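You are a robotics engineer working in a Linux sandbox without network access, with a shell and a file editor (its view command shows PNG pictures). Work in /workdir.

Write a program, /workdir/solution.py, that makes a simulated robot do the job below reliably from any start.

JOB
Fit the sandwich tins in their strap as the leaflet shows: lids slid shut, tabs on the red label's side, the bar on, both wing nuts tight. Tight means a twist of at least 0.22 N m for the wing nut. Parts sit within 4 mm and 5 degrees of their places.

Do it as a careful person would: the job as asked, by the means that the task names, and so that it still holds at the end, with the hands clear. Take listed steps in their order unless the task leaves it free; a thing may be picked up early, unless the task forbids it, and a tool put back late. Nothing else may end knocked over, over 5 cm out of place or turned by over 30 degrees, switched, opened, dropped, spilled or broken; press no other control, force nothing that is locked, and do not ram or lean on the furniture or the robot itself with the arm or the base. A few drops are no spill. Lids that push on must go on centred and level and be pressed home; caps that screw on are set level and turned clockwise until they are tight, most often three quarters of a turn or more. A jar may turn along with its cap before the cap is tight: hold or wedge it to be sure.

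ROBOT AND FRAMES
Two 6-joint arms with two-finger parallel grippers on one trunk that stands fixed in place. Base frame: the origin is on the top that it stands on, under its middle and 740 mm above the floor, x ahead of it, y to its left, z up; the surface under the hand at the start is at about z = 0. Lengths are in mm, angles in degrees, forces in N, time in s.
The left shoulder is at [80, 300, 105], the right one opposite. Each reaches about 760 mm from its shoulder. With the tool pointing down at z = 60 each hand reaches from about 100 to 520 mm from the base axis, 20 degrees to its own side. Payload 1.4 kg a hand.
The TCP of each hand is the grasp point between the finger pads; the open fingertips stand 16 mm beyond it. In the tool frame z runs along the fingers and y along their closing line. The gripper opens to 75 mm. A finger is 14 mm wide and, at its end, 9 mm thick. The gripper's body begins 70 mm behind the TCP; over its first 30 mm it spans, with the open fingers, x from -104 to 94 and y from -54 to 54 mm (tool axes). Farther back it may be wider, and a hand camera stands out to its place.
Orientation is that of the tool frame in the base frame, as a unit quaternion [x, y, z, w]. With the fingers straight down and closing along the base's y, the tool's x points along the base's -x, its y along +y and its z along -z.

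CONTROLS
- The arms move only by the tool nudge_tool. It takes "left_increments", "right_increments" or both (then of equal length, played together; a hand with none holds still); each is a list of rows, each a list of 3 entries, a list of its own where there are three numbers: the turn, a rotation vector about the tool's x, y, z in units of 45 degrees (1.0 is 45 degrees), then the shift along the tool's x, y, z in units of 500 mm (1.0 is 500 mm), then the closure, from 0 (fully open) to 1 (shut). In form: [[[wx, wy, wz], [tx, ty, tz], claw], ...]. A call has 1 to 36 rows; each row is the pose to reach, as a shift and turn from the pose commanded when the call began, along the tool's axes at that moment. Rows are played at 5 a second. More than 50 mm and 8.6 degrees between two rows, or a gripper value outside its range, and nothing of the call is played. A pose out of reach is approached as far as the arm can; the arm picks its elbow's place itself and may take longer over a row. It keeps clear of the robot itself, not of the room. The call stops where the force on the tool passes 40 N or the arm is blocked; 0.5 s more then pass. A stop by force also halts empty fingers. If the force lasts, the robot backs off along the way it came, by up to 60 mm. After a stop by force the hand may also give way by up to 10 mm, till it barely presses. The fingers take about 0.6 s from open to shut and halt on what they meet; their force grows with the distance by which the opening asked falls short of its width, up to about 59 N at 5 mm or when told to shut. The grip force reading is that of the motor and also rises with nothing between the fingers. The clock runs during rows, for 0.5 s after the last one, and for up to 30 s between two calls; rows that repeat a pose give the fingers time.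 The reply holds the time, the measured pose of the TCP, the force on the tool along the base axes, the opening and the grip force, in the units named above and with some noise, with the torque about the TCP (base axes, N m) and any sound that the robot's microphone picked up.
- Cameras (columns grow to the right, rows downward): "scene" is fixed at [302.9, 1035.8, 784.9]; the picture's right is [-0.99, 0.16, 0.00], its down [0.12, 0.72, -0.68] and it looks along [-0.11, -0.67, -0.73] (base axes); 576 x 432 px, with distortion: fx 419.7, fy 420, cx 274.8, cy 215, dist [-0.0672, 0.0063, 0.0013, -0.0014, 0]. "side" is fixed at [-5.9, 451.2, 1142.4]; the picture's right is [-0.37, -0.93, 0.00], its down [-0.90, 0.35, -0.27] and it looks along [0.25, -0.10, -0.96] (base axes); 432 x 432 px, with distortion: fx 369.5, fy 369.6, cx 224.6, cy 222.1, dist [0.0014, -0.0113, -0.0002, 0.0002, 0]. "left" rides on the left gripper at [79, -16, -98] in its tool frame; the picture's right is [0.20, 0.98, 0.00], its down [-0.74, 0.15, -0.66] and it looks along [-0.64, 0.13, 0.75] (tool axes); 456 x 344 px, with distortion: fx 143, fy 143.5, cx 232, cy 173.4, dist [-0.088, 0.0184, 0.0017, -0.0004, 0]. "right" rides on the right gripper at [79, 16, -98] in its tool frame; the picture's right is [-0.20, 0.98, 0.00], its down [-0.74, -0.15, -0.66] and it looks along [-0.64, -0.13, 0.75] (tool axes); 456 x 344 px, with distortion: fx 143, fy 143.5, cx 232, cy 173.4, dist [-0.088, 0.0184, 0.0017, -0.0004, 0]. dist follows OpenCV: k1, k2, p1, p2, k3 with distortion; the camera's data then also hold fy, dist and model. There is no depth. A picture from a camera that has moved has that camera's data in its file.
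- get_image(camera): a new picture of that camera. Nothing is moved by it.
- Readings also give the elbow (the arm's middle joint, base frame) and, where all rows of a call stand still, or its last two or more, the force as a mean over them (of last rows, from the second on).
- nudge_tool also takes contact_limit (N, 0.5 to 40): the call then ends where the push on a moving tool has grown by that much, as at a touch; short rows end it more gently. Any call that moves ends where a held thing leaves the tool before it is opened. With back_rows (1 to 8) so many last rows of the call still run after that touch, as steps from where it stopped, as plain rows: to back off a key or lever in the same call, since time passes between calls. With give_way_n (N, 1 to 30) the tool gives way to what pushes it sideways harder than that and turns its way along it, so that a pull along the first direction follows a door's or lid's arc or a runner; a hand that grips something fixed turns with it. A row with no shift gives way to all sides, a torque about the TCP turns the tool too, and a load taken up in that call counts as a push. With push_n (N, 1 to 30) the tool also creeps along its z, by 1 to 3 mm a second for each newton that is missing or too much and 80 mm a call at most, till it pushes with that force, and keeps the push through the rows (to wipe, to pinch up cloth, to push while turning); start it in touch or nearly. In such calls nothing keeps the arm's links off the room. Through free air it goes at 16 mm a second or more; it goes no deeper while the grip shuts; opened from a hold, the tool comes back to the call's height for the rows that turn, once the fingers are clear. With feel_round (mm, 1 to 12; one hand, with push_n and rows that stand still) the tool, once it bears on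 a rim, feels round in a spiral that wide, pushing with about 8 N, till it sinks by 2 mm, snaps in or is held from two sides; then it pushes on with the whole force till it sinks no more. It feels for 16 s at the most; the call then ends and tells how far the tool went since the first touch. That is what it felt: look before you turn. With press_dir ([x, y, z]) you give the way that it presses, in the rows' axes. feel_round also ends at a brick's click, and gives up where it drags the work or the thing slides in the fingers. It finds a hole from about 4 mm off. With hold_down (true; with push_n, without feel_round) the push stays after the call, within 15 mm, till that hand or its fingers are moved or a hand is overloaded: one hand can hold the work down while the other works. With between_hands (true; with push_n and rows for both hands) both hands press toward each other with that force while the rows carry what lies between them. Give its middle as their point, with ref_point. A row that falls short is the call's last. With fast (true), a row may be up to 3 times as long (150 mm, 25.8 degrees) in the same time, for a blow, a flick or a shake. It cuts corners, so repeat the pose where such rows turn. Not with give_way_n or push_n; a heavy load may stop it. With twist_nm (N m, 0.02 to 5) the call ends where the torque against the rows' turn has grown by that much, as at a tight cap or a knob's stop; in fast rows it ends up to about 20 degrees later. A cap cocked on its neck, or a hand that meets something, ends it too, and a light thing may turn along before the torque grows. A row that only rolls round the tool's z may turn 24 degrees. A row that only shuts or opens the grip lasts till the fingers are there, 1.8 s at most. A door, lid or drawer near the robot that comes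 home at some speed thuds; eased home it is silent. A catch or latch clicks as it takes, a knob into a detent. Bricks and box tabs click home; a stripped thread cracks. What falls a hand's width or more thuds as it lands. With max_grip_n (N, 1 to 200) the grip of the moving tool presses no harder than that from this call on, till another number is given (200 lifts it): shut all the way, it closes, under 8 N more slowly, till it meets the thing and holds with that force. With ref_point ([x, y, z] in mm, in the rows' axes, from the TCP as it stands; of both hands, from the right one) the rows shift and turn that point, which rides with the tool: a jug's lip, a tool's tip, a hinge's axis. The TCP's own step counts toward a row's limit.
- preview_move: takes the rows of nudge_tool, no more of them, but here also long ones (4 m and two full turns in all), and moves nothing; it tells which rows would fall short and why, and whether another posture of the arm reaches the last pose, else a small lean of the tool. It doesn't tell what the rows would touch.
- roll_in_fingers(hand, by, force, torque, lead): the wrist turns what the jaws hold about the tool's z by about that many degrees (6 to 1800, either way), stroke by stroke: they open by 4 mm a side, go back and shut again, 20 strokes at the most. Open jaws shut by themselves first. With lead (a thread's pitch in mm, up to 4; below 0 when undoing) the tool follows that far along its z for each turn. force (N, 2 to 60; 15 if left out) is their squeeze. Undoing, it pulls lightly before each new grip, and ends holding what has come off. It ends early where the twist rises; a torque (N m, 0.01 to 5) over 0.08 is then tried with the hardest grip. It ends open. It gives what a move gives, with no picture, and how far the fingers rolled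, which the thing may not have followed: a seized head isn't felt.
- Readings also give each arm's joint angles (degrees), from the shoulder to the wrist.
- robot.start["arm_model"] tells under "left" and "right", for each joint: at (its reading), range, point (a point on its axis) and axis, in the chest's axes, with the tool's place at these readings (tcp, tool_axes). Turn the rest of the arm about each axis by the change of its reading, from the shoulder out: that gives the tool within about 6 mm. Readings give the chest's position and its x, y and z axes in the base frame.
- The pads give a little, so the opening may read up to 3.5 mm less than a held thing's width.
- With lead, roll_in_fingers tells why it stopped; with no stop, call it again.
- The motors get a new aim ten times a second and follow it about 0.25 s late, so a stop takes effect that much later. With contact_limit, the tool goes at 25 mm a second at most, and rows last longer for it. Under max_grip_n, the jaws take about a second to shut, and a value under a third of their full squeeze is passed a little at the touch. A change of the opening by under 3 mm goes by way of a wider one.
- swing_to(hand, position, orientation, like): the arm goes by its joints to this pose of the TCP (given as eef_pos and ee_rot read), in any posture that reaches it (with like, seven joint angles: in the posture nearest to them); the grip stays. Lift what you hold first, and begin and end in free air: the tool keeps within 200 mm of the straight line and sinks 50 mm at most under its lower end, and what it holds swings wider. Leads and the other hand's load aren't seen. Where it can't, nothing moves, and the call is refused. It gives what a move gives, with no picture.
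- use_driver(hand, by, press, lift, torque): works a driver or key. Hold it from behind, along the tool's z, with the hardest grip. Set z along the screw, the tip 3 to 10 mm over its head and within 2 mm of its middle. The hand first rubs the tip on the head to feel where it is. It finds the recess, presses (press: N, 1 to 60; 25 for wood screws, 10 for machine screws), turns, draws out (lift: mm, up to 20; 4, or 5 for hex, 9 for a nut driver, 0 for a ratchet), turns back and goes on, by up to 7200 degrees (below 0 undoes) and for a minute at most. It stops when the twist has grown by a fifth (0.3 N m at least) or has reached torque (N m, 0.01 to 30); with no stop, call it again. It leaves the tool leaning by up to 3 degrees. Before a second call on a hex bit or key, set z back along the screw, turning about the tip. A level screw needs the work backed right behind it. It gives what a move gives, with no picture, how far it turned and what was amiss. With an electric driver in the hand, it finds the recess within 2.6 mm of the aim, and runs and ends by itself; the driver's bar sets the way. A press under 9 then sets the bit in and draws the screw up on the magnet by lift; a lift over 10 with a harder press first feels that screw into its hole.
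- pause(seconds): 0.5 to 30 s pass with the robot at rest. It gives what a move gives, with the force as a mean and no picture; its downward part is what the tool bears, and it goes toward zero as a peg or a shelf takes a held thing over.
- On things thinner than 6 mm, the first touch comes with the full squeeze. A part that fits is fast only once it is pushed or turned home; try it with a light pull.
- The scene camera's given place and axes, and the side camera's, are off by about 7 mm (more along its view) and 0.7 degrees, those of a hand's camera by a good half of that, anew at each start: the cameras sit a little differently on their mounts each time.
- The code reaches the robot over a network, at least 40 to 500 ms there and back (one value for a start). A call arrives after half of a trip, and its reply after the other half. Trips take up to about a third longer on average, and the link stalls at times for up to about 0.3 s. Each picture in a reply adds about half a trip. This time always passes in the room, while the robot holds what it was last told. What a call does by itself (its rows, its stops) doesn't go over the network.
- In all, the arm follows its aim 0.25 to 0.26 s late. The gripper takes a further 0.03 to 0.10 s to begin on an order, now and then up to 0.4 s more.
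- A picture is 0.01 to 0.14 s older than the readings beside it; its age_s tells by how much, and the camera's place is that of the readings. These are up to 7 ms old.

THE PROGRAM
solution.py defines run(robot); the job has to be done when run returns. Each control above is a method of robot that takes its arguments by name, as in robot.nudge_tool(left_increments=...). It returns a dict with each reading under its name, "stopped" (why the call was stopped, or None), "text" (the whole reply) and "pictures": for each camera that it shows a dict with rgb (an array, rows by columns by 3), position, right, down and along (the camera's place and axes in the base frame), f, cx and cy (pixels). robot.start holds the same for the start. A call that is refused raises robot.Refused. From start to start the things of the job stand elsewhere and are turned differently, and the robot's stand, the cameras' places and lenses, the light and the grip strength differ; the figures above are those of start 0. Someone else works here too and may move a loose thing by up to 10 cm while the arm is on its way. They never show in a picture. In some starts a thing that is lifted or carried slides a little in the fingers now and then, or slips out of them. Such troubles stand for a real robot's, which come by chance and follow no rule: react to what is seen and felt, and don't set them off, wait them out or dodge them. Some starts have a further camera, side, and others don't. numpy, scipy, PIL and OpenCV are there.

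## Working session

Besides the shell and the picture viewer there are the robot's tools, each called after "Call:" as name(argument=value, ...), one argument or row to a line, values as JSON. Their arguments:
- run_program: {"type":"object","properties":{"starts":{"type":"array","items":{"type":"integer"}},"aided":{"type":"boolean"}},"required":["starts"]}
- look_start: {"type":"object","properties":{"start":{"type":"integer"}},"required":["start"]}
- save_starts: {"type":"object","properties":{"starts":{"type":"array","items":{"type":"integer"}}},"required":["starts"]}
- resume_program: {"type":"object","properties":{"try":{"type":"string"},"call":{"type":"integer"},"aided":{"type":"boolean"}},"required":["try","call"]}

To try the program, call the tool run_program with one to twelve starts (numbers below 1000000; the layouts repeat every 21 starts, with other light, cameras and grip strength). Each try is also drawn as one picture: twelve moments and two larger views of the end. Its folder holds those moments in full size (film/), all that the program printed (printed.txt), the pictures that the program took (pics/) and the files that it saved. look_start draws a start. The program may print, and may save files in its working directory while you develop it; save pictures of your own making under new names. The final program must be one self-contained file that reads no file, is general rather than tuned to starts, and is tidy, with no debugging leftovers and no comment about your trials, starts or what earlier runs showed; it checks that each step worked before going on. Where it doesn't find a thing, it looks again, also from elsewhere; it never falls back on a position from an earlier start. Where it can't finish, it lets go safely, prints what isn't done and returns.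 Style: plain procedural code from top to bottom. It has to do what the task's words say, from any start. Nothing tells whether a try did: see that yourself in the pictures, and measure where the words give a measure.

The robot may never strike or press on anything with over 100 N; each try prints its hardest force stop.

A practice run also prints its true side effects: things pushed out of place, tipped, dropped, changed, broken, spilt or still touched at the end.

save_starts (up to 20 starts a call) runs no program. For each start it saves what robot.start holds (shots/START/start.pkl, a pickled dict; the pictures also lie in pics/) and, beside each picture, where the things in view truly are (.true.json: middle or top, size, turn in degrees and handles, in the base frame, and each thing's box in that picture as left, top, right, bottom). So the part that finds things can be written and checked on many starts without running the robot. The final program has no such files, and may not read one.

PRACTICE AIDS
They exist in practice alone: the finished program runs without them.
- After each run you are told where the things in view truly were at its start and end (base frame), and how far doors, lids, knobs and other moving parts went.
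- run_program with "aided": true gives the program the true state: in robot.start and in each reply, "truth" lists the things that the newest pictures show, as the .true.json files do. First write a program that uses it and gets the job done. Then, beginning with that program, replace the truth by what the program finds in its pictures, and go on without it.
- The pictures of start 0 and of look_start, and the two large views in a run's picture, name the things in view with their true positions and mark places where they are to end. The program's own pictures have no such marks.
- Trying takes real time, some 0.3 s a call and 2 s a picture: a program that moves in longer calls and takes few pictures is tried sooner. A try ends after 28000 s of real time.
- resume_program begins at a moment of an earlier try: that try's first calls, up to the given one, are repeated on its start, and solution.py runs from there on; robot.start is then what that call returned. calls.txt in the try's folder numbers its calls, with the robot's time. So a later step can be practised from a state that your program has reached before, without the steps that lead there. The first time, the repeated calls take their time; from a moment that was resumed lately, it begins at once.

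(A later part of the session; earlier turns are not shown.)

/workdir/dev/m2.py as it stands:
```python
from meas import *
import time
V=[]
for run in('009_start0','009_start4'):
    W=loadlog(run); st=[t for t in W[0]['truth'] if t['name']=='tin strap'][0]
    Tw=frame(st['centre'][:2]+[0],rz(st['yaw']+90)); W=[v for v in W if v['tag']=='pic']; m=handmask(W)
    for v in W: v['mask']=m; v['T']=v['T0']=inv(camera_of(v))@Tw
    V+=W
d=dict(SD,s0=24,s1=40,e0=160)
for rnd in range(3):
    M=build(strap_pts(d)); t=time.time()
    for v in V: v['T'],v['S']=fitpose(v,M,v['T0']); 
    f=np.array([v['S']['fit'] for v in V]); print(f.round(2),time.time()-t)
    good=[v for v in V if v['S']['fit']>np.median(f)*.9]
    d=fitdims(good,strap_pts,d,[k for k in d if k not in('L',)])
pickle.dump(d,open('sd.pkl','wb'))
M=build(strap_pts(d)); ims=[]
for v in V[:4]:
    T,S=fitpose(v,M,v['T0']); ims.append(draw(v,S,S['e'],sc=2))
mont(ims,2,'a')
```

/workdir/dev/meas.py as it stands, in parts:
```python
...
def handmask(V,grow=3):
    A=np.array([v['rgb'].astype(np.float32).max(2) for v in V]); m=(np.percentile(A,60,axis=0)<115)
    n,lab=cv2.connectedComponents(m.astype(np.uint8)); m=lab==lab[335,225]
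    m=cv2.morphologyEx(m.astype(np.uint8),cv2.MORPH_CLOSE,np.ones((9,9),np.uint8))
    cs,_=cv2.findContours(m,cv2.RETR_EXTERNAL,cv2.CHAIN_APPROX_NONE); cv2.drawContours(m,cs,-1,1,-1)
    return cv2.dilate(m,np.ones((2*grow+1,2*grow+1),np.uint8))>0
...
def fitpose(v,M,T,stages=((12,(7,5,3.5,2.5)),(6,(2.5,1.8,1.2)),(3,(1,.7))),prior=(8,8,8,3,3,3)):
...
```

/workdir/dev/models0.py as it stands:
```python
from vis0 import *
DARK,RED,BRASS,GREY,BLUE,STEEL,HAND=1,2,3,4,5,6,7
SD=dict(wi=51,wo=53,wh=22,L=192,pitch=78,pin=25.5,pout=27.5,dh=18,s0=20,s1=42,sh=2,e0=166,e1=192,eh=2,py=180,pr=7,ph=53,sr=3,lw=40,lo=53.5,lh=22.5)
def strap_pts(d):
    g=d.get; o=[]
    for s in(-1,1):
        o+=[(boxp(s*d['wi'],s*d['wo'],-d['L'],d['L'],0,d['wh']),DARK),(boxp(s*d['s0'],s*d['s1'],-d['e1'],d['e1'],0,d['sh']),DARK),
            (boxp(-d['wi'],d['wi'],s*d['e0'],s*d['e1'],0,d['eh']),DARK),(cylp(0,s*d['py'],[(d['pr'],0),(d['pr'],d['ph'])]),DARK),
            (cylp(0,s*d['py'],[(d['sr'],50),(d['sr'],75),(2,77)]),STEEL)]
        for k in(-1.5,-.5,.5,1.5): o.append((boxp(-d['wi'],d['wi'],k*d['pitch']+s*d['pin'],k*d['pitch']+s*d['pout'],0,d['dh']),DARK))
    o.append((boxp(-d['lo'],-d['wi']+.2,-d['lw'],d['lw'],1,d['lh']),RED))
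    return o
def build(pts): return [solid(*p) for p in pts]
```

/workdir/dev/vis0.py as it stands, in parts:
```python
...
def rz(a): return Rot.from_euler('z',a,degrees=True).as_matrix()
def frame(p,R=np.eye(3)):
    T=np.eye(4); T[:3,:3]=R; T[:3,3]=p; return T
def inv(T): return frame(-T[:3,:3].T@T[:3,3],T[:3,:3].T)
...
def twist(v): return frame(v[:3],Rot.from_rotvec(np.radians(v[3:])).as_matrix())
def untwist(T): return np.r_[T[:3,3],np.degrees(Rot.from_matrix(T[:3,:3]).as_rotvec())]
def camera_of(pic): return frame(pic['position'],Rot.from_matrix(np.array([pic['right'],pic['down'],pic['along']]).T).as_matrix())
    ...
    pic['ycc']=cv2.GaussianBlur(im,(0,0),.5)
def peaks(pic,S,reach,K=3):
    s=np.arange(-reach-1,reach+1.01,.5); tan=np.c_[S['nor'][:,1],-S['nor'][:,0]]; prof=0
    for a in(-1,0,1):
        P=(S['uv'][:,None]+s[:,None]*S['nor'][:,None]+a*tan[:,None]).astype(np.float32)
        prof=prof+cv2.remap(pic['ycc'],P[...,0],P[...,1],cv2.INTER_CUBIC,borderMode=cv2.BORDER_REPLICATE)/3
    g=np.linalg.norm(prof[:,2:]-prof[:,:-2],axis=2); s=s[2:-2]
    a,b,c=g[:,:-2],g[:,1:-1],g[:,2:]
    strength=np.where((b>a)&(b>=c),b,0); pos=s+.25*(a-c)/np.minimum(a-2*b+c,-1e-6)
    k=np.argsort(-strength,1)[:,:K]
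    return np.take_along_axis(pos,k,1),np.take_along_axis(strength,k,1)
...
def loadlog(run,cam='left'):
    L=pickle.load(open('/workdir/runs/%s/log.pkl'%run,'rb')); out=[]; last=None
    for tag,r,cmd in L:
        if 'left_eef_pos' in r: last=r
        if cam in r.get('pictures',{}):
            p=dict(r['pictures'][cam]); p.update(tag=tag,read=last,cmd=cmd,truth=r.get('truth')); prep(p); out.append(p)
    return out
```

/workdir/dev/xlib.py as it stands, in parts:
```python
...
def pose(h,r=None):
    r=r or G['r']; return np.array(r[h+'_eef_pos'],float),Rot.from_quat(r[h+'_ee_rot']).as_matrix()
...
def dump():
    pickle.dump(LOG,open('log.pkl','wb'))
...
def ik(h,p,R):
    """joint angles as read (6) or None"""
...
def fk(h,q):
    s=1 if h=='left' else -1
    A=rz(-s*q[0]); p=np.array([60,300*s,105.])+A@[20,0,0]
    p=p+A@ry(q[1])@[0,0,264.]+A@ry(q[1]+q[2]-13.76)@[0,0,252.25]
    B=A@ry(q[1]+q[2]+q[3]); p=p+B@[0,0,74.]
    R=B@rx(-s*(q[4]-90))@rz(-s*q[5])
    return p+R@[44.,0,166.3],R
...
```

View /workdir/view/a.png

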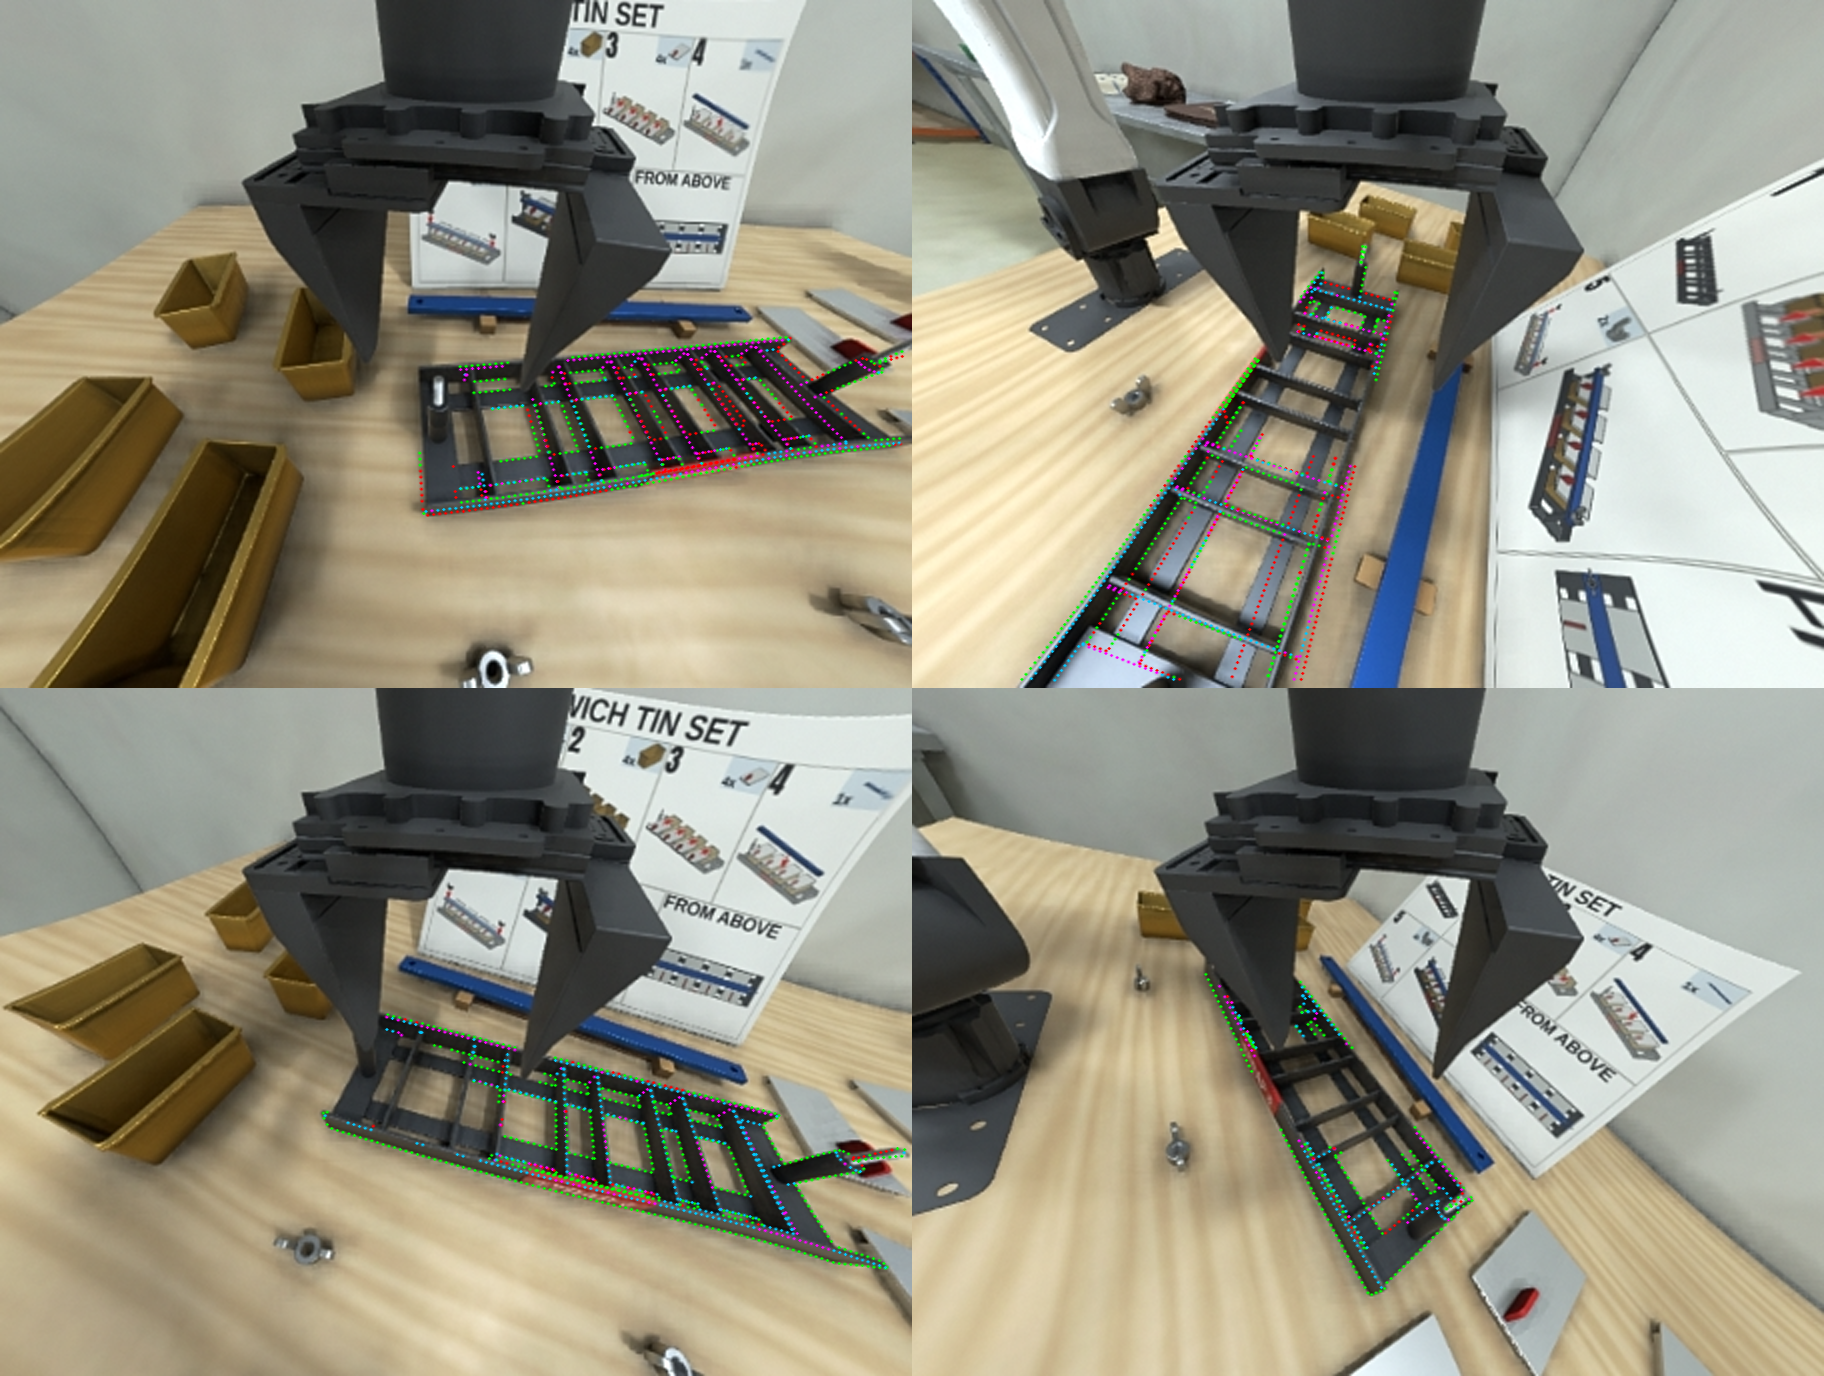

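```bash
cd /workdir/dev; python - <<'EOF'
import re
s=open('vis0.py').read()
s=s.replace("""    g=np.linalg.norm(prof[:,2:]-prof[:,:-2],axis=2); s=s[2:-2]
""","""    dv=prof[:,2:]-prof[:,:-2]; g=np.linalg.norm(dv,axis=2); s=s[2:-2]
    want=POLAR[S['paint'][:,1],S['paint'][:,2]]; g=g*np.where(np.einsum('nsk,nk->ns',dv,want)>=0,1,.1)
""")
s=s.replace("def peaks(","""POLAR=np.zeros((8,8,3))
for a,b,w in [(1,0,(1,.5,-.5)),(7,0,(1,.5,-.5)),(0,2,(-.3,1,0)),(1,2,(0,1,0)),(4,2,(-.3,1,0)),(0,3,(-.4,.3,-1)),(1,3,(0,.5,-1)),(4,3,(-.3,.5,-1)),(4,0,(0,.6,-1)),(0,5,(-.5,-1,1)),(1,5,(0,-1,1)),(4,5,(-.5,-1,1)),(3,5,(0,-1,1)),(1,4,(1,0,0))]:
    POLAR[a,b]=w; POLAR[b,a]=-np.array(w)
def peaks(""")
open('vis0.py','w').write(s)
s=open('meas.py').read()
s=s.replace("np.percentile(A,60,axis=0)<115","np.percentile(A,80,axis=0)<125")
open('meas.py','w').write(s)
s=open('m2.py').read()
s=s.replace("d=dict(SD,s0=24,s1=40,e0=160)","d=dict(SD,wi=50.5,wo=52.5,pitch=82.5,s0=22,s1=38,sh=1.5,e0=168,eh=5,ph=52.5,pin=25.5,pout=27.5,lw=42,lo=53.2,lh=22.8)").replace("range(3)","range(2)").replace("('L',)","('L','sr','lo','lh','lw')")
open('m2.py','w').write(s)
EOF
export OMP_NUM_THREADS=1; time python m2.py
```

```text
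[0.79 0.76 0.8  0.8  0.76 0.78 0.8  0.8  0.78 0.74 0.79 0.64 0.83 0.74
 0.73 0.7  0.75 0.79 0.78 0.67 0.75 0.65 0.8  0.81 0.82 0.82 0.8  0.78
 0.79 0.8  0.77 0.76 0.8  0.81 0.8  0.76 0.8  0.79 0.75 0.8  0.78 0.8
 0.77 0.76 0.79 0.71 0.79 0.79 0.77 0.73 0.76 0.79] 19.041404962539673
wi=49.60(0.05), wo=52.50(0.05), wh=22.51(0.13), pitch=82.52(0.07), pin=24.46(0.05), pout=26.30(0.06), dh=17.26(0.12), s0=21.58(0.04), s1=38.10(0.05), sh=1.14(0.13), e0=168.60(0.16), e1=192.72(0.17), eh=4.29(0.18), py=179.83(0.17), pr=6.88(0.07), ph=51.97(0.27)
[0.81 0.76 0.81 0.8  0.81 0.8  0.81 0.81 0.82 0.75 0.79 0.63 0.84 0.75
 0.75 0.72 0.8  0.81 0.81 0.66 0.77 0.7  0.81 0.84 0.83 0.83 0.81 0.77
 0.8  0.81 0.81 0.79 0.81 0.82 0.81 0.77 0.81 0.8  0.77 0.81 0.79 0.8
 0.81 0.78 0.79 0.74 0.81 0.82 0.78 0.76 0.77 0.81] 19.874717235565186
wi=49.61(0.05), wo=52.50(0.05), wh=22.52(0.13), pitch=82.51(0.07), pin=24.47(0.05), pout=26.26(0.06), dh=17.23(0.12), s0=21.58(0.04), s1=38.10(0.05), sh=1.14(0.13), e0=168.62(0.16), e1=192.72(0.17), eh=4.28(0.18), py=179.83(0.17), pr=6.88(0.07), ph=51.96(0.27)
real	1m59.527s
user	1m58.583s
sys	0m0.436s
```

View /workdir/view/a.png

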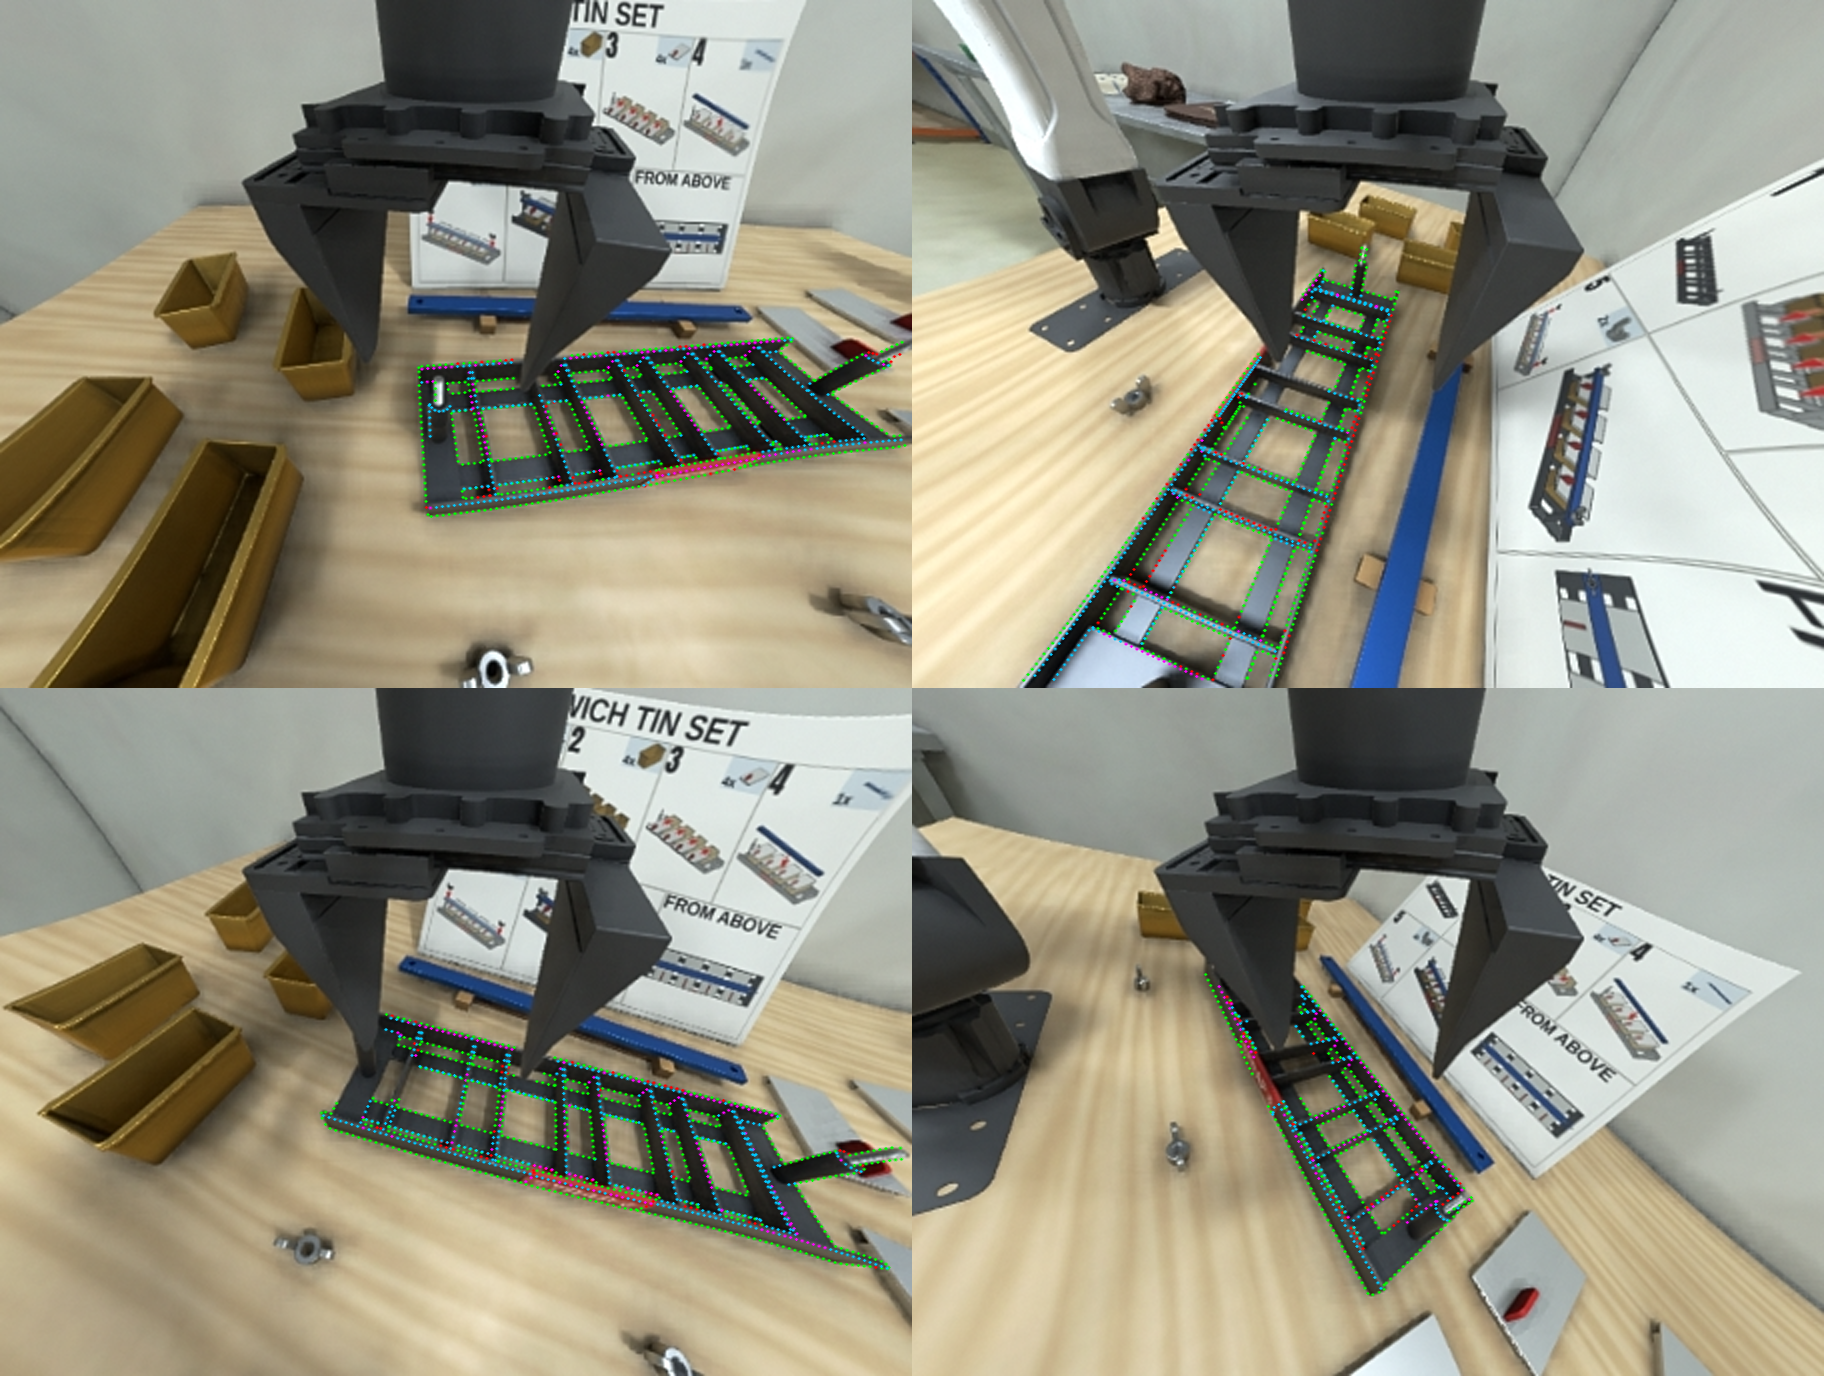

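```bash
cd /workdir/dev; cat > m3.py <<'EOF'
from meas import *
d=pickle.load(open('sd.pkl','rb')); M=build(strap_pts(d)); out={}
for run in('009_start0','009_start4'):
    W=loadlog(run); st=[t for t in W[0]['truth'] if t['name']=='tin strap'][0]
    Tw=frame(st['centre'][:2]+[0],rz(st['yaw']+90)); m=handmask([v for v in W if v['tag']=='pic'],2); W=[v for v in W if v['tag'] not in('start','finger')]
    o=[]
    for v in W:
        v['mask']=m; T,S=fitpose(v,M,inv(camera_of(v))@Tw); T,S=fitpose(v,M,T,stages=((3,(1,.7)),))
        o.append(dict(tag=v['tag'],T=T,fit=S['fit'],C=camera_of(v),read={k:x for k,x in v['read'].items() if k not in('pictures','truth')},cmd=v['cmd'],Tw=Tw))
    out[run]=o
pickle.dump(out,open('poses.pkl','wb'))
EOF
export OMP_NUM_THREADS=1; time python m3.py
cat > m4.py <<'EOF'
from vis0 import *
from xlib import ik,fk,pose
from scipy.optimize import least_squares
np.set_printoptions(precision=2,suppress=True,linewidth=170)
D=pickle.load(open('poses.pkl','rb'))
for run,o in D.items():
    for v in o:
        p,R=pose('left',v['read']); v['E']=frame(p,R); v['q']=ik('left',p,R); v['m']=inv(v['E'])@v['C']; v['qc']=ik('left',*v['cmd']['left'][:2])
    m0=o[0]['m']; print(run,untwist(m0),np.std([untwist(v['m']) for v in o],0))
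    def model(x,v,lev):
        q=v['q']+x[:6]
        if lev>0:
            a=np.radians(v['q']); s2=np.sin(a[1]); s3=np.sin(a[1]+a[2]-.24); s4=np.sin(a[1]+a[2]+a[3])
            q=q+[0,x[15]*s2+x[16]*s3,x[17]*s3+x[18]*s4,x[19]*s4,0,0]
        if lev>1: q=q+x[20:26]*(v['qc']-v['q'])
        return frame(*fk('left',q))@m0@twist(x[6:12])
    def res(x,lev):
        r=[]
        for v in o:
            Ct=v['Tw']@twist(np.r_[x[12:14],0,0,0,x[14]])@inv(v['T']); A=Ct@inv(m0); B=model(x,v,lev)@inv(m0)
            r.append(np.r_[A[:3,3]-B[:3,3],np.degrees(Rot.from_matrix(A[:3,:3]@B[:3,:3].T).as_rotvec())*2])
        return np.array(r)
    print('raw rms',np.sqrt((res(np.zeros(26),0)**2).mean(0)))
    for lev in(0,1,2):
        pr=np.r_[[3]*6,[4]*3,[.5]*3,.3,.3,.3,[3]*5,[3]*6]
        s=least_squares(lambda x:np.r_[res(x,lev).ravel(),x/pr],np.zeros(26),loss='soft_l1'); x=s.x; r=res(x,lev)
        print(lev,'off',x[:6],'mount',x[6:12],'strap',x[12:15],'sag',x[15:20],'lag',x[20:]); print('   rms',np.sqrt((r**2).mean(0)),'med',np.median(abs(r),0))
        if lev==1: r1=r; x1=x
    for v,a in zip(o,r1):
        if v['tag']!='pic' or abs(a).max()>2.5:
            Ct=v['Tw']@twist(np.r_[x1[12:14],0,0,0,x1[14]])@inv(v['T']); E=Ct@inv(m0@twist(x1[6:12])); Em=model(x1,v,1)@inv(m0@twist(x1[6:12]))
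            print(v['tag'],round(v['fit'],2),a,'dq',ik('left',E[:3,3],E[:3,:3])-ik('left',Em[:3,3],Em[:3,:3]),'read-cmd',v['q']-v['qc'])
EOF
python m4.py
```

```text
009_start0 [ 78.6  -16.3  -97.17 -34.44 -27.85  74.84] [0.29 0.19 0.16 0.08 0.07 0.07]
raw rms [6.4  8.15 3.13 2.7  7.53 0.66]
0 off [ 0.28 -0.08  1.25 -4.81  1.66  1.15] mount [-1.29  3.01 -7.6   0.01 -0.17 -0.13] strap [14.04 -0.17  0.83] sag [0. 0. 0. 0. 0.] lag [0. 0. 0. 0. 0. 0.]
   rms [2.   0.62 1.82 1.02 1.99 0.41] med [0.48 0.43 0.46 0.29 0.34 0.25]
1 off [ 0.25 -0.18  0.54 -4.77  1.65  1.14] mount [-1.29  2.76 -7.45 -0.03 -0.19 -0.14] strap [14.24 -0.17  0.84] sag [-0.27  0.21  0.61 -0.29  0.54] lag [0. 0. 0. 0. 0. 0.]
   rms [1.98 0.57 1.84 1.01 2.01 0.41] med [0.45 0.37 0.36 0.31 0.37 0.25]
2 off [ 0.24 -0.17  0.55 -4.79  1.65  1.14] mount [-1.33  2.8  -7.52 -0.03 -0.2  -0.15] strap [14.26 -0.17  0.85] sag [-0.29  0.21  0.61 -0.29  0.53] lag [ 0.13  0.02 -0.01  0.   -0.05  0.03]
   rms [1.98 0.56 1.84 1.01 2.01 0.41] med [0.41 0.37 0.34 0.32 0.37 0.26]
back0+1 0.8 [-0.97 -0.58  0.12  0.26 -0.33 -0.24] dq [ 0.28 -0.1   0.13 -0.03  0.24  0.11] read-cmd [ 0.25  0.22 -0.33 -0.07  0.12  0.15]
back0-1 0.8 [-0.46  0.2  -0.09  0.52 -0.34  0.24] dq [ 0.17 -0.01  0.09  0.05  0.36  0.22] read-cmd [-0.04 -0.01  0.05 -0.09 -0.1   0.05]
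back1+1 0.8 [ 0.27  0.28  0.03  0.32 -0.57  0.47] dq [ 0.07 -0.02  0.07 -0.07  0.37  0.24] read-cmd [ 0.08  0.45  0.11 -0.08 -0.03  0.03]
back1-1 0.8 [-0.57 -0.05  0.13  0.34 -0.49  0.13] dq [ 0.2  -0.11  0.15 -0.04  0.34  0.21] read-cmd [-0.06  0.13 -0.13 -0.    0.01  0.03]
back2+1 0.79 [-0.05  0.46  0.01  0.34 -0.47  0.25] dq [ 0.08 -0.09  0.16 -0.07  0.32  0.14] read-cmd [ 0.09  0.1  -0.08  0.27  0.05  0.11]
back2-1 0.8 [-0.08  0.6  -0.15  0.41 -0.41  0.33] dq [ 0.07 -0.07  0.17 -0.05  0.34  0.17] read-cmd [ 0.09  0.08 -0.52  0.35  0.05  0.05]
back3+1 0.79 [-0.16  0.36  0.1   0.51 -0.61  0.44] dq [ 0.15 -0.05  0.11 -0.01  0.47  0.29] read-cmd [ 0.03 -0.02 -0.06  0.56 -0.04 -0.02]
back3-1 0.8 [-0.32  0.34 -0.04  0.39 -0.31  0.04] dq [ 0.11 -0.07  0.14 -0.02  0.27  0.07] read-cmd [ 0.01 -0.06  0.05 -0.21  0.09  0.07]
back4+1 0.79 [-0.18  0.55  0.18  0.33 -0.46  0.15] dq [ 0.08 -0.14  0.18 -0.06  0.31  0.1 ] read-cmd [ 0.03 -0.02  0.14 -0.    0.33 -0.  ]
back4-1 0.79 [-0.55  0.06 -0.35  0.28 -0.51  0.13] dq [ 0.18 -0.15  0.31 -0.19  0.33  0.19] read-cmd [ 0.07  0.01 -0.02  0.12 -0.39 -0.  ]
back5+1 0.8 [-0.2   0.47  0.1   0.28 -0.63  0.3 ] dq [ 0.11 -0.18  0.25 -0.14  0.37  0.19] read-cmd [ 0.16  0.04  0.07  0.04 -0.08  0.53]
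back5-1 0.8 [ 0.07  0.09 -0.15  0.48 -0.39  0.78] dq [ 0.11  0.13 -0.08  0.1   0.41  0.44] read-cmd [ 0.22  0.14 -0.21  0.2   0.07 -0.31]
pic 0.64 [12.67  1.06  7.08 -4.37 12.37 -0.14] dq [  0.71   8.81 -11.21   8.98   0.15   0.64] read-cmd [-0.17  0.29 -0.18 -0.07  0.49  0.11]
back0+1 0.84 [-0.16 -0.81 -0.27 -0.07 -0.2  -0.18] dq [ 0.18 -0.01  0.07 -0.16  0.04  0.08] read-cmd [ 0.09 -0.01 -0.15  0.28 -0.15  0.04]
back0-1 0.84 [ 0.59  0.   -0.4  -0.14 -0.21  0.36] dq [-0.07 -0.02  0.12 -0.22  0.01  0.1 ] read-cmd [ 0.12  0.05 -0.15  0.3  -0.05  0.07]
back1+1 0.83 [ 0.29 -0.35 -0.62  0.1  -0.34  0.22] dq [ 0.11 -0.01  0.14 -0.24  0.17  0.19] read-cmd [ 0.1   0.26 -0.03 -0.04 -0.05  0.16]
back1-1 0.84 [-0.13 -0.63 -0.07 -0.06 -0.33 -0.31] dq [ 0.17 -0.07  0.08 -0.17  0.07  0.  ] read-cmd [-0.07 -0.18 -0.11  0.17 -0.09  0.22]
back2+1 0.84 [ 0.32 -0.17 -0.49 -0.01 -0.25  0.38] dq [ 0.03 -0.04  0.14 -0.21  0.1   0.21] read-cmd [ 0.06  0.06  0.04  0.09 -0.06  0.01]
back2-1 0.84 [ 0.01 -0.63 -0.35  0.23 -0.04 -0.25] dq [ 0.18  0.14 -0.06 -0.03  0.12  0.03] read-cmd [-0.08 -0.07  0.4  -0.45 -0.09  0.21]
back3+1 0.84 [ 0.87  0.05 -0.29  0.01 -0.43  0.43] dq [-0.04 -0.03  0.09 -0.23  0.15  0.16] read-cmd [ 0.24 -0.13  0.4  -0.08 -0.04  0.19]
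back3-1 0.84 [ 0.51 -0.03 -0.36  0.15 -0.35  0.22] dq [ 0.04 -0.01  0.07 -0.17  0.18  0.12] read-cmd [ 0.17  0.07  0.23 -0.58 -0.09  0.24]
back4+1 0.83 [-0.21 -0.62 -0.37  0.27 -0.22 -0.17] dq [ 0.24  0.03  0.03 -0.08  0.2   0.12] read-cmd [-0.07  0.19 -0.01 -0.18  0.23 -0.14]
back4-1 0.84 [ 0.45 -0.02 -0.32 -0.05 -0.04  0.29] dq [-0.05  0.04  0.04 -0.11  0.01  0.09] read-cmd [ 0.09  0.33  0.08 -0.29 -0.14  0.15]
back5+1 0.84 [ 0.52 -0.27 -0.46 -0.01 -0.22  0.28] dq [ 0.02  0.03  0.08 -0.2   0.08  0.15] read-cmd [ 0.09  0.2   0.11 -0.2   0.04  0.48]
back5-1 0.84 [ 0.43 -0.21 -0.37 -0.26 -0.36  0.59] dq [-0.02 -0.12  0.21 -0.3   0.04  0.27] read-cmd [ 0.11  0.16 -0.04 -0.01  0.   -0.18]
pic 0.66 [ 3.95  1.61 10.08 -4.62  5.96 -1.41] dq [ 0.13  4.32 -6.1   5.5  -0.29 -0.57] read-cmd [ 0.12 -0.46  0.19  0.06 -0.29  0.25]
009_start4 [ 78.63 -15.61 -97.23 -34.17 -27.81  74.81] [0.24 0.28 0.24 0.1  0.07 0.06]
raw rms [5.4  2.97 3.02 2.59 2.77 1.2 ]
0 off [ 0.75  0.04  1.2  -1.6   1.71 -0.18] mount [  0.58   1.06 -10.31  -0.39  -0.07  -0.07] strap [ 1.32  0.   -0.11] sag [0. 0. 0. 0. 0.] lag [0. 0. 0. 0. 0. 0.]
   rms [0.54 0.73 0.46 0.6  0.53 0.26] med [0.43 0.45 0.25 0.36 0.42 0.18]
1 off [ 0.76 -0.38  0.5  -1.34  1.73 -0.21] mount [ 0.49  0.02 -8.99 -0.37 -0.1  -0.09] strap [ 1.72  0.01 -0.14] sag [0.13 0.38 0.32 0.13 0.73] lag [0. 0. 0. 0. 0. 0.]
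   rms [0.5  0.66 0.46 0.6  0.49 0.25] med [0.37 0.47 0.23 0.27 0.36 0.18]
2 off [ 0.76 -0.36  0.48 -1.28  1.75 -0.19] mount [ 0.51 -0.15 -8.78 -0.38 -0.11 -0.1 ] strap [ 1.7   0.01 -0.14] sag [0.11 0.35 0.29 0.1  0.82] lag [-0.07 -0.09 -0.    0.04 -0.23 -0.02]
   rms [0.48 0.64 0.45 0.6  0.5  0.26] med [0.34 0.56 0.2  0.3  0.34 0.17]
back0+1 0.8 [-0.85 -0.69  0.08  0.45 -0.81  0.05] dq [ 0.43 -0.07  0.14 -0.08  0.53  0.37] read-cmd [ 0.11  0.27  0.25 -0.48 -0.15  0.12]
back0-1 0.8 [ 0.03  0.65 -0.07  0.18 -0.7   0.14] dq [ 0.08 -0.23  0.33 -0.25  0.35  0.08] read-cmd [ 0.04  0.32 -0.25 -0.08 -0.    0.29]
back1+1 0.8 [-0.21  0.04 -0.06  0.51 -0.75  0.2 ] dq [ 0.24 -0.05  0.16 -0.1   0.51  0.26] read-cmd [-0.05  0.45  0.19 -0.37 -0.15 -0.11]
back1-1 0.8 [-0.69 -0.59  0.08  0.27 -0.84  0.09] dq [ 0.37 -0.13  0.2  -0.16  0.48  0.34] read-cmd [ 0.02  0.19 -0.03 -0.21 -0.03  0.  ]
back2+1 0.8 [-0.23  0.28  0.24  0.55 -0.69  0.41] dq [ 0.21 -0.04  0.07  0.02  0.51  0.33] read-cmd [ 0.16  0.2   0.4  -0.3  -0.12 -0.06]
back2-1 0.8 [ 0.16  0.64  0.17  0.24 -0.65  0.37] dq [ 0.05 -0.14  0.18 -0.12  0.36  0.17] read-cmd [ 0.3   0.06  0.09 -0.16 -0.    0.03]
back3+1 0.8 [-0.6  -0.14 -0.02  0.44 -0.64  0.03] dq [ 0.29 -0.09  0.18 -0.08  0.44  0.24] read-cmd [ 0.05 -0.11 -0.1   0.49 -0.13 -0.01]
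back3-1 0.79 [-1.04 -0.55  0.36  0.44 -0.6  -0.15] dq [ 0.4  -0.09  0.09  0.03  0.43  0.25] read-cmd [-0.14  0.14 -0.71  0.48 -0.05 -0.06]
back4+1 0.79 [-0.01  0.39  0.17  0.44 -0.45  0.07] dq [ 0.11 -0.04  0.07  0.    0.34  0.08] read-cmd [-0.03 -0.13 -0.18  0.32  0.28 -0.23]
back4-1 0.8 [-0.47  0.12  0.14  0.33 -0.49 -0.01] dq [ 0.2  -0.11  0.15 -0.04  0.32  0.13] read-cmd [-0.09 -0.11 -0.    0.08 -0.32 -0.17]
back5+1 0.8 [-0.07  0.27  0.01  0.4  -0.54  0.36] dq [ 0.13 -0.03  0.1  -0.03  0.39  0.25] read-cmd [ 0.01  0.02 -0.07 -0.03 -0.13  0.1 ]
back5-1 0.8 [-0.06  0.17  0.19  0.5  -0.6   0.41] dq [0.17 0.01 0.02 0.03 0.46 0.3 ] read-cmd [-0.    0.07 -0.08 -0.08 -0.06 -0.27]
back0+1 0.77 [-0.3  -1.    0.01 -0.04 -0.07 -0.47] dq [ 0.17  0.01 -0.01 -0.04 -0.02 -0.06] read-cmd [ 0.07  0.35 -0.57  0.26 -0.02 -0.12]
back0-1 0.77 [ 0.55  0.15 -0.2   0.11 -0.13 -0.05] dq [-0.02  0.07 -0.05 -0.06  0.06 -0.06] read-cmd [ 0.05  0.19 -0.51  0.29 -0.1   0.11]
back1+1 0.77 [ 0.47  0.51 -0.33 -0.13 -0.17 -0.06] dq [-0.12 -0.03  0.12 -0.19 -0.07 -0.14] read-cmd [ 0.15  0.42 -0.67  0.54  0.03  0.18]
back1-1 0.77 [-0.1  -0.32  0.16  0.04 -0.17 -0.26] dq [ 0.08 -0.05  0.02 -0.04  0.04 -0.06] read-cmd [-0.05 -0.18 -0.05  0.11 -0.07  0.01]
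back2+1 0.77 [-0.01 -0.25 -0.19 -0.24 -0.13 -0.03] dq [-0.   -0.07  0.15 -0.18 -0.09  0.  ] read-cmd [ 0.04  0.54 -0.7   0.26  0.09 -0.05]
back2-1 0.77 [ 0.68  0.64 -0.63 -0.01  0.16  0.1 ] dq [-0.15  0.16 -0.05 -0.03 -0.06 -0.09] read-cmd [ 0.23  0.28 -0.35  0.1   0.01  0.04]
back3+1 0.77 [ 0.51  0.46  0.03  0.17 -0.01  0.18] dq [-0.06  0.08 -0.12  0.06  0.08  0.01] read-cmd [ 0.26  0.18 -0.06  0.27 -0.04 -0.05]
back3-1 0.77 [ 0.42 -0.05 -0.2   0.05 -0.07 -0.18] dq [ 0.    0.08 -0.06 -0.05  0.02 -0.09] read-cmd [ 0.18  0.34 -0.29 -0.29  0.03  0.23]
back4+1 0.77 [ 0.22 -0.42 -0.36  0.12 -0.15 -0.43] dq [ 0.09  0.06  0.   -0.11  0.05 -0.14] read-cmd [ 0.1   0.02  0.18 -0.12  0.13  0.25]
back4-1 0.77 [-0.18 -1.08 -0.11 -0.27  0.14 -0.2 ] dq [ 0.11  0.07 -0.05 -0.01 -0.15  0.04] read-cmd [ 0.09  0.19 -0.44  0.29 -0.26  0.05]
back5+1 0.77 [-0.41 -1.03 -0.35  0.14 -0.03 -0.41] dq [ 0.22  0.02  0.04 -0.05  0.08 -0.  ] read-cmd [-0.18  0.33 -0.48  0.19 -0.29  0.02]
back5-1 0.77 [ 0.36  0.47 -0.09 -0.21 -0.13 -0.18] dq [-0.13 -0.04  0.08 -0.13 -0.12 -0.19] read-cmd [ 0.17  0.22 -0.28  0.25  0.05 -0.03]
real	0m46.910s
user	0m46.347s
sys	0m0.493s
```

```bash
cd /workdir/dev; python - <<'EOF'
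from vis0 import *
for run in('009_start0','009_start4'):
    W=loadlog(run)
    print(run,sorted(set((i//8,tuple(t['centre']),t['yaw']) for i,v in enumerate(W) for t in v['truth'] if t['name']=='tin strap')))
    print([ (round(v['age_s'],2)) for v in W[1:12]])
EOF
tail -30 ../runs/009_start0/printed.txt | cut -c1-250; ls ../runs/009_start0
```

```text
009_start0 [(0, (315.0, 256.0, 39.0), -84.0), (1, (315.0, 256.0, 39.0), -84.0), (2, (315.0, 256.0, 39.0), -84.0), (3, (315.0, 256.0, 39.0), -84.0), (4, (315.0, 256.0, 39.0), -84.0), (5, (315.0, 256.0, 39.0), -84.0), (6, (315.0, 256.0, 39.0), -84.0), (7, (315.0, 256.0, 39.0), -84.0)]
[0.03, 0.02, 0.03, 0.04, 0.03, 0.04, 0.05, 0.04, 0.04, 0.02, 0.04]
009_start4 [(0, (319.0, 258.0, 39.0), -95.0), (1, (319.0, 258.0, 39.0), -95.0), (2, (319.0, 258.0, 39.0), -95.0), (3, (319.0, 258.0, 39.0), -95.0), (4, (319.0, 258.0, 39.0), -95.0), (5, (319.0, 258.0, 39.0), -95.0), (6, (319.0, 258.0, 39.0), -95.0), (7, (319.0, 258.0, 39.0), -95.0)]
[0.12, 0.12, 0.12, 0.14, 0.13, 0.12, 0.12, 0.11, 0.11, 0.12, 0.11]
off [260. 144. 119.] dq [ 0. -0.  0. -0.  3.  0.] qerr [ 0.07  0.08 -0.01 -0.29 -0.33 -0.04] []
back [255. 136. 121.] dq [ 0.  0. -0.  0. -3.  0.] qerr [-0.07  0.19 -0.01 -0.18  0.23 -0.14] []
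off [250. 129. 123.] dq [ 0.  0.  0.  0. -3.  0.] qerr [-0.08  0.21  0.05 -0.04  0.23 -0.09] []
back [255. 136. 121.] dq [ 0. -0.  0. -0.  3.  0.] qerr [ 0.09  0.33  0.08 -0.29 -0.14  0.15] []
off [255. 134. 121.] dq [0. 0. 0. 0. 0. 3.] qerr [ 0.09  0.42 -0.06 -0.15 -0.06 -0.19] []
back [255. 136. 121.] dq [ 0. -0.  0. -0.  0. -3.] qerr [ 0.09  0.2   0.11 -0.2   0.04  0.48] []
off [254. 139. 120.] dq [ 0.  0.  0. -0.  0. -3.] qerr [-0.15  0.32 -0.03 -0.1  -0.08  0.14] []
back [255. 136. 121.] dq [ 0. -0.  0.  0.  0.  3.] qerr [ 0.11  0.16 -0.04 -0.01  0.   -0.18] []
clock: 114.2
left_eef_pos: [255.0, 135.9, 123.1]
left_ee_rot: [-0.118, 0.991, -0.04, 0.044]
left_wrist_force: [-0.5, 0.8, -1.3]
left_wrist_torque: [-0.04, -0.01, 0.01]
left_grip_width: 75.0
left_grasp_force: 0.0
left_joint angles: [32.7, -3.9, 0.0, 108.4, 68.7, 89.7, 46.3]
left_elbow: [60.1, 297.9, 
go [369. 367. 149.] dq [-37.   4.  -8.  -6.   3. -98.] qerr [-0.37  0.53 -0.6   0.57 -0.39 -0.03] []
go [335. 258. 109.] dq [  7.  20. -12.  19. -11.  59.] qerr [-0.14 -0.31  0.44 -0.18  0.42 -0.52] []
go [295. 363. 121.] dq [ -9. -12.  11.   1.   9. -61.] qerr [-0.11 -0.04 -0.11 -0.14 -0.32  0.09] []
go [383. 226. 121.] dq [ 16.   3.  -6. -20.  -6.  57.] qerr [-0.2   0.09 -0.19  0.25  0.18 -0.24] []
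go [260. 209. 118.] dq [ 28. -29.  30.  -3.  17. -29.] qerr [-0.25  0.46 -0.45  0.05 -0.61  0.19] []
go [317. 330. 134.] dq [-48.   9. -12.   1. -15.  30.] qerr [-0.21  0.24 -0.06 -0.22 -0.02 -0.51] []
go [238. 434. 147.] dq [-24.   9. -10.  19.   7.  -5.] qerr [ 0.12 -0.46  0.19  0.06 -0.29  0.25] []
go [286. 254. 106.] dq [48.  9.  1. -2.  5. 21.] qerr [ 0.02  0.16 -0.52  0.55 -0.33 -0.17] []
go [347. 237. 117.] dq [ -1.   2.  -7.  -3. -21. -84.] qerr [ 0.11 -0.11  0.44 -0.23  0.24  0.17] []
go [273. 351. 106.] dq [-28. -12.  16.  -5.   9.  56.] qerr [ 0.06  0.35 -0.21  0.1  -0.16 -0.43] []
go [257. 144. 136.] dq [ 50.   3. -10.   9.  13.  70.] qerr [-0.16 -0.13  0.02 -0.1  -0.28 -0.51] []
go [219. 423. 135.] dq [ -68.  -13.   12.   -5.  -11. -101.] qerr [ 0.16 -0.3  -0.    0.31  0.28  0.44] []
go [243. 129. 142.] dq [ 75.   0.  -1. -11.  11.  72.] qerr [ 0.01  0.36 -0.46  0.29 -0.1  -0.27] []
calls.txt
film
film.png
log.pkl
pics
printed.txt
solution.py
```

```bash
cd /workdir/dev; cat > m4.py <<'EOF'
from vis0 import *
from xlib import ik,fk,pose
from scipy.optimize import least_squares
np.set_printoptions(precision=2,suppress=True,linewidth=170)
D=pickle.load(open('poses.pkl','rb'))
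for run,o in D.items():
    o=[v for v in o if v['tag']=='pic' and v['fit']>.69]
    for v in o:
        p,R=pose('left',v['read']); v['E']=frame(p,R); v['q']=ik('left',p,R); v['m']=inv(v['E'])@v['C']
    m0=frame([79,-16,-98],o[0]['m'][:3,:3]); print(run,len(o),np.mean([untwist(v['m']) for v in o],0),np.std([untwist(v['m']) for v in o],0))
    m0=twist(np.mean([untwist(v['m']) for v in o],0))
    def model(x,v):
        a=np.radians(v['q']); s2=np.sin(a[1]); s3=np.sin(a[1]+a[2]-.24); s4=np.sin(a[1]+a[2]+a[3])
        q=v['q']+x[:6]+[0,x[18]*s2+x[19]*s3,x[20]*s3+x[21]*s4,x[22]*s4,0,0]
        return frame([60,300,0])@twist(x[12:18])@frame([-60,-300,0])@frame(*fk('left',q))@twist(x[6:12])@m0
    def res(x):
        r=[]
        for v in o:
            A=v['Tw']@inv(v['T'])@inv(m0); B=model(x,v)@inv(m0)
            r.append(np.r_[A[:3,3]-B[:3,3],np.degrees(Rot.from_matrix(A[:3,:3]@B[:3,:3].T).as_rotvec())*2])
        return np.array(r)
    for name,pr in [('base shift',np.r_[[9]*6,[20]*3,[3]*3,30,30,30,.01,.01,.01,[.01]*5]),('+tilt',np.r_[[9]*6,[20]*3,[3]*3,30,30,30,3,3,.01,[.01]*5]),('+sag',np.r_[[9]*6,[20]*3,[3]*3,30,30,30,3,3,.01,[1]*5])]:
        s=least_squares(lambda x:np.r_[res(x).ravel(),x/pr],np.zeros(23),loss='soft_l1'); x=s.x; r=res(x)
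        print(name,'off',x[:6],'tool',x[6:12],'base',x[12:18],'sag',x[18:]); print('   rms',np.sqrt((r**2).mean(0)),'med',np.median(abs(r),0))
EOF
python m4.py
```

```text
009_start0 24 [ 78.45 -16.24 -97.41 -34.35 -27.89  74.76] [0.26 0.19 0.15 0.09 0.07 0.06]
base shift off [ 0.94  0.17  0.3  -4.07  1.43  0.83] tool [ 1.98 -1.99 -6.55  0.15 -0.11 -0.06] base [-15.13   2.27  -2.15  -0.    -0.    -0.  ] sag [-0.  0.  0.  0.  0.]
   rms [0.7  0.39 0.85 0.45 0.62 0.36] med [0.56 0.29 0.42 0.37 0.46 0.25]
+tilt off [ 0.95  0.7   0.37 -4.1   1.44  0.85] tool [ 1.98 -1.98 -6.52  0.13  0.03 -0.06] base [-13.63   2.06  -2.64  -0.13  -0.7   -0.  ] sag [-0.  0.  0.  0.  0.]
   rms [0.7  0.37 0.69 0.32 0.64 0.35] med [0.53 0.28 0.42 0.21 0.43 0.21]
+sag off [ 0.95  0.7   0.43 -4.25  1.44  0.85] tool [ 1.98 -1.97 -5.75  0.14  0.02 -0.06] base [-13.91   2.09  -1.32  -0.12  -0.68  -0.  ] sag [-0.09  0.03  0.03  0.03  0.27]
   rms [0.69 0.37 0.69 0.33 0.62 0.35] med [0.55 0.24 0.45 0.2  0.34 0.22]
009_start4 26 [ 78.68 -16.1  -97.36 -34.38 -27.86  74.61] [0.25 0.26 0.26 0.09 0.08 0.08]
base shift off [ 0.42  0.26 -0.72  0.11  1.55 -0.48] tool [ 4.96 -0.38 -8.49  0.18 -0.32  0.06] base [-2.69 -1.18 -7.24 -0.   -0.   -0.  ] sag [-0.  0.  0.  0.  0.]
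   rms [0.43 0.56 0.58 0.65 0.57 0.25] med [0.29 0.41 0.35 0.43 0.38 0.17]
+tilt off [ 0.44  0.8  -0.69  0.12  1.56 -0.46] tool [ 4.97 -0.37 -8.38  0.17 -0.18  0.06] base [-1.12 -1.32 -7.75 -0.08 -0.7  -0.  ] sag [-0.  0.  0.  0.  0.]
   rms [0.43 0.56 0.57 0.44 0.57 0.23] med [0.29 0.41 0.28 0.2  0.37 0.14]
+sag off [ 0.43  0.79 -0.64 -0.07  1.57 -0.46] tool [ 5.06 -0.43 -6.54  0.21 -0.17  0.06] base [-1.49 -1.29 -5.28 -0.07 -0.7  -0.  ] sag [-0.12  0.07  0.03  0.09  0.61]
   rms [0.44 0.53 0.55 0.44 0.48 0.23] med [0.27 0.4  0.31 0.2  0.36 0.14]
```

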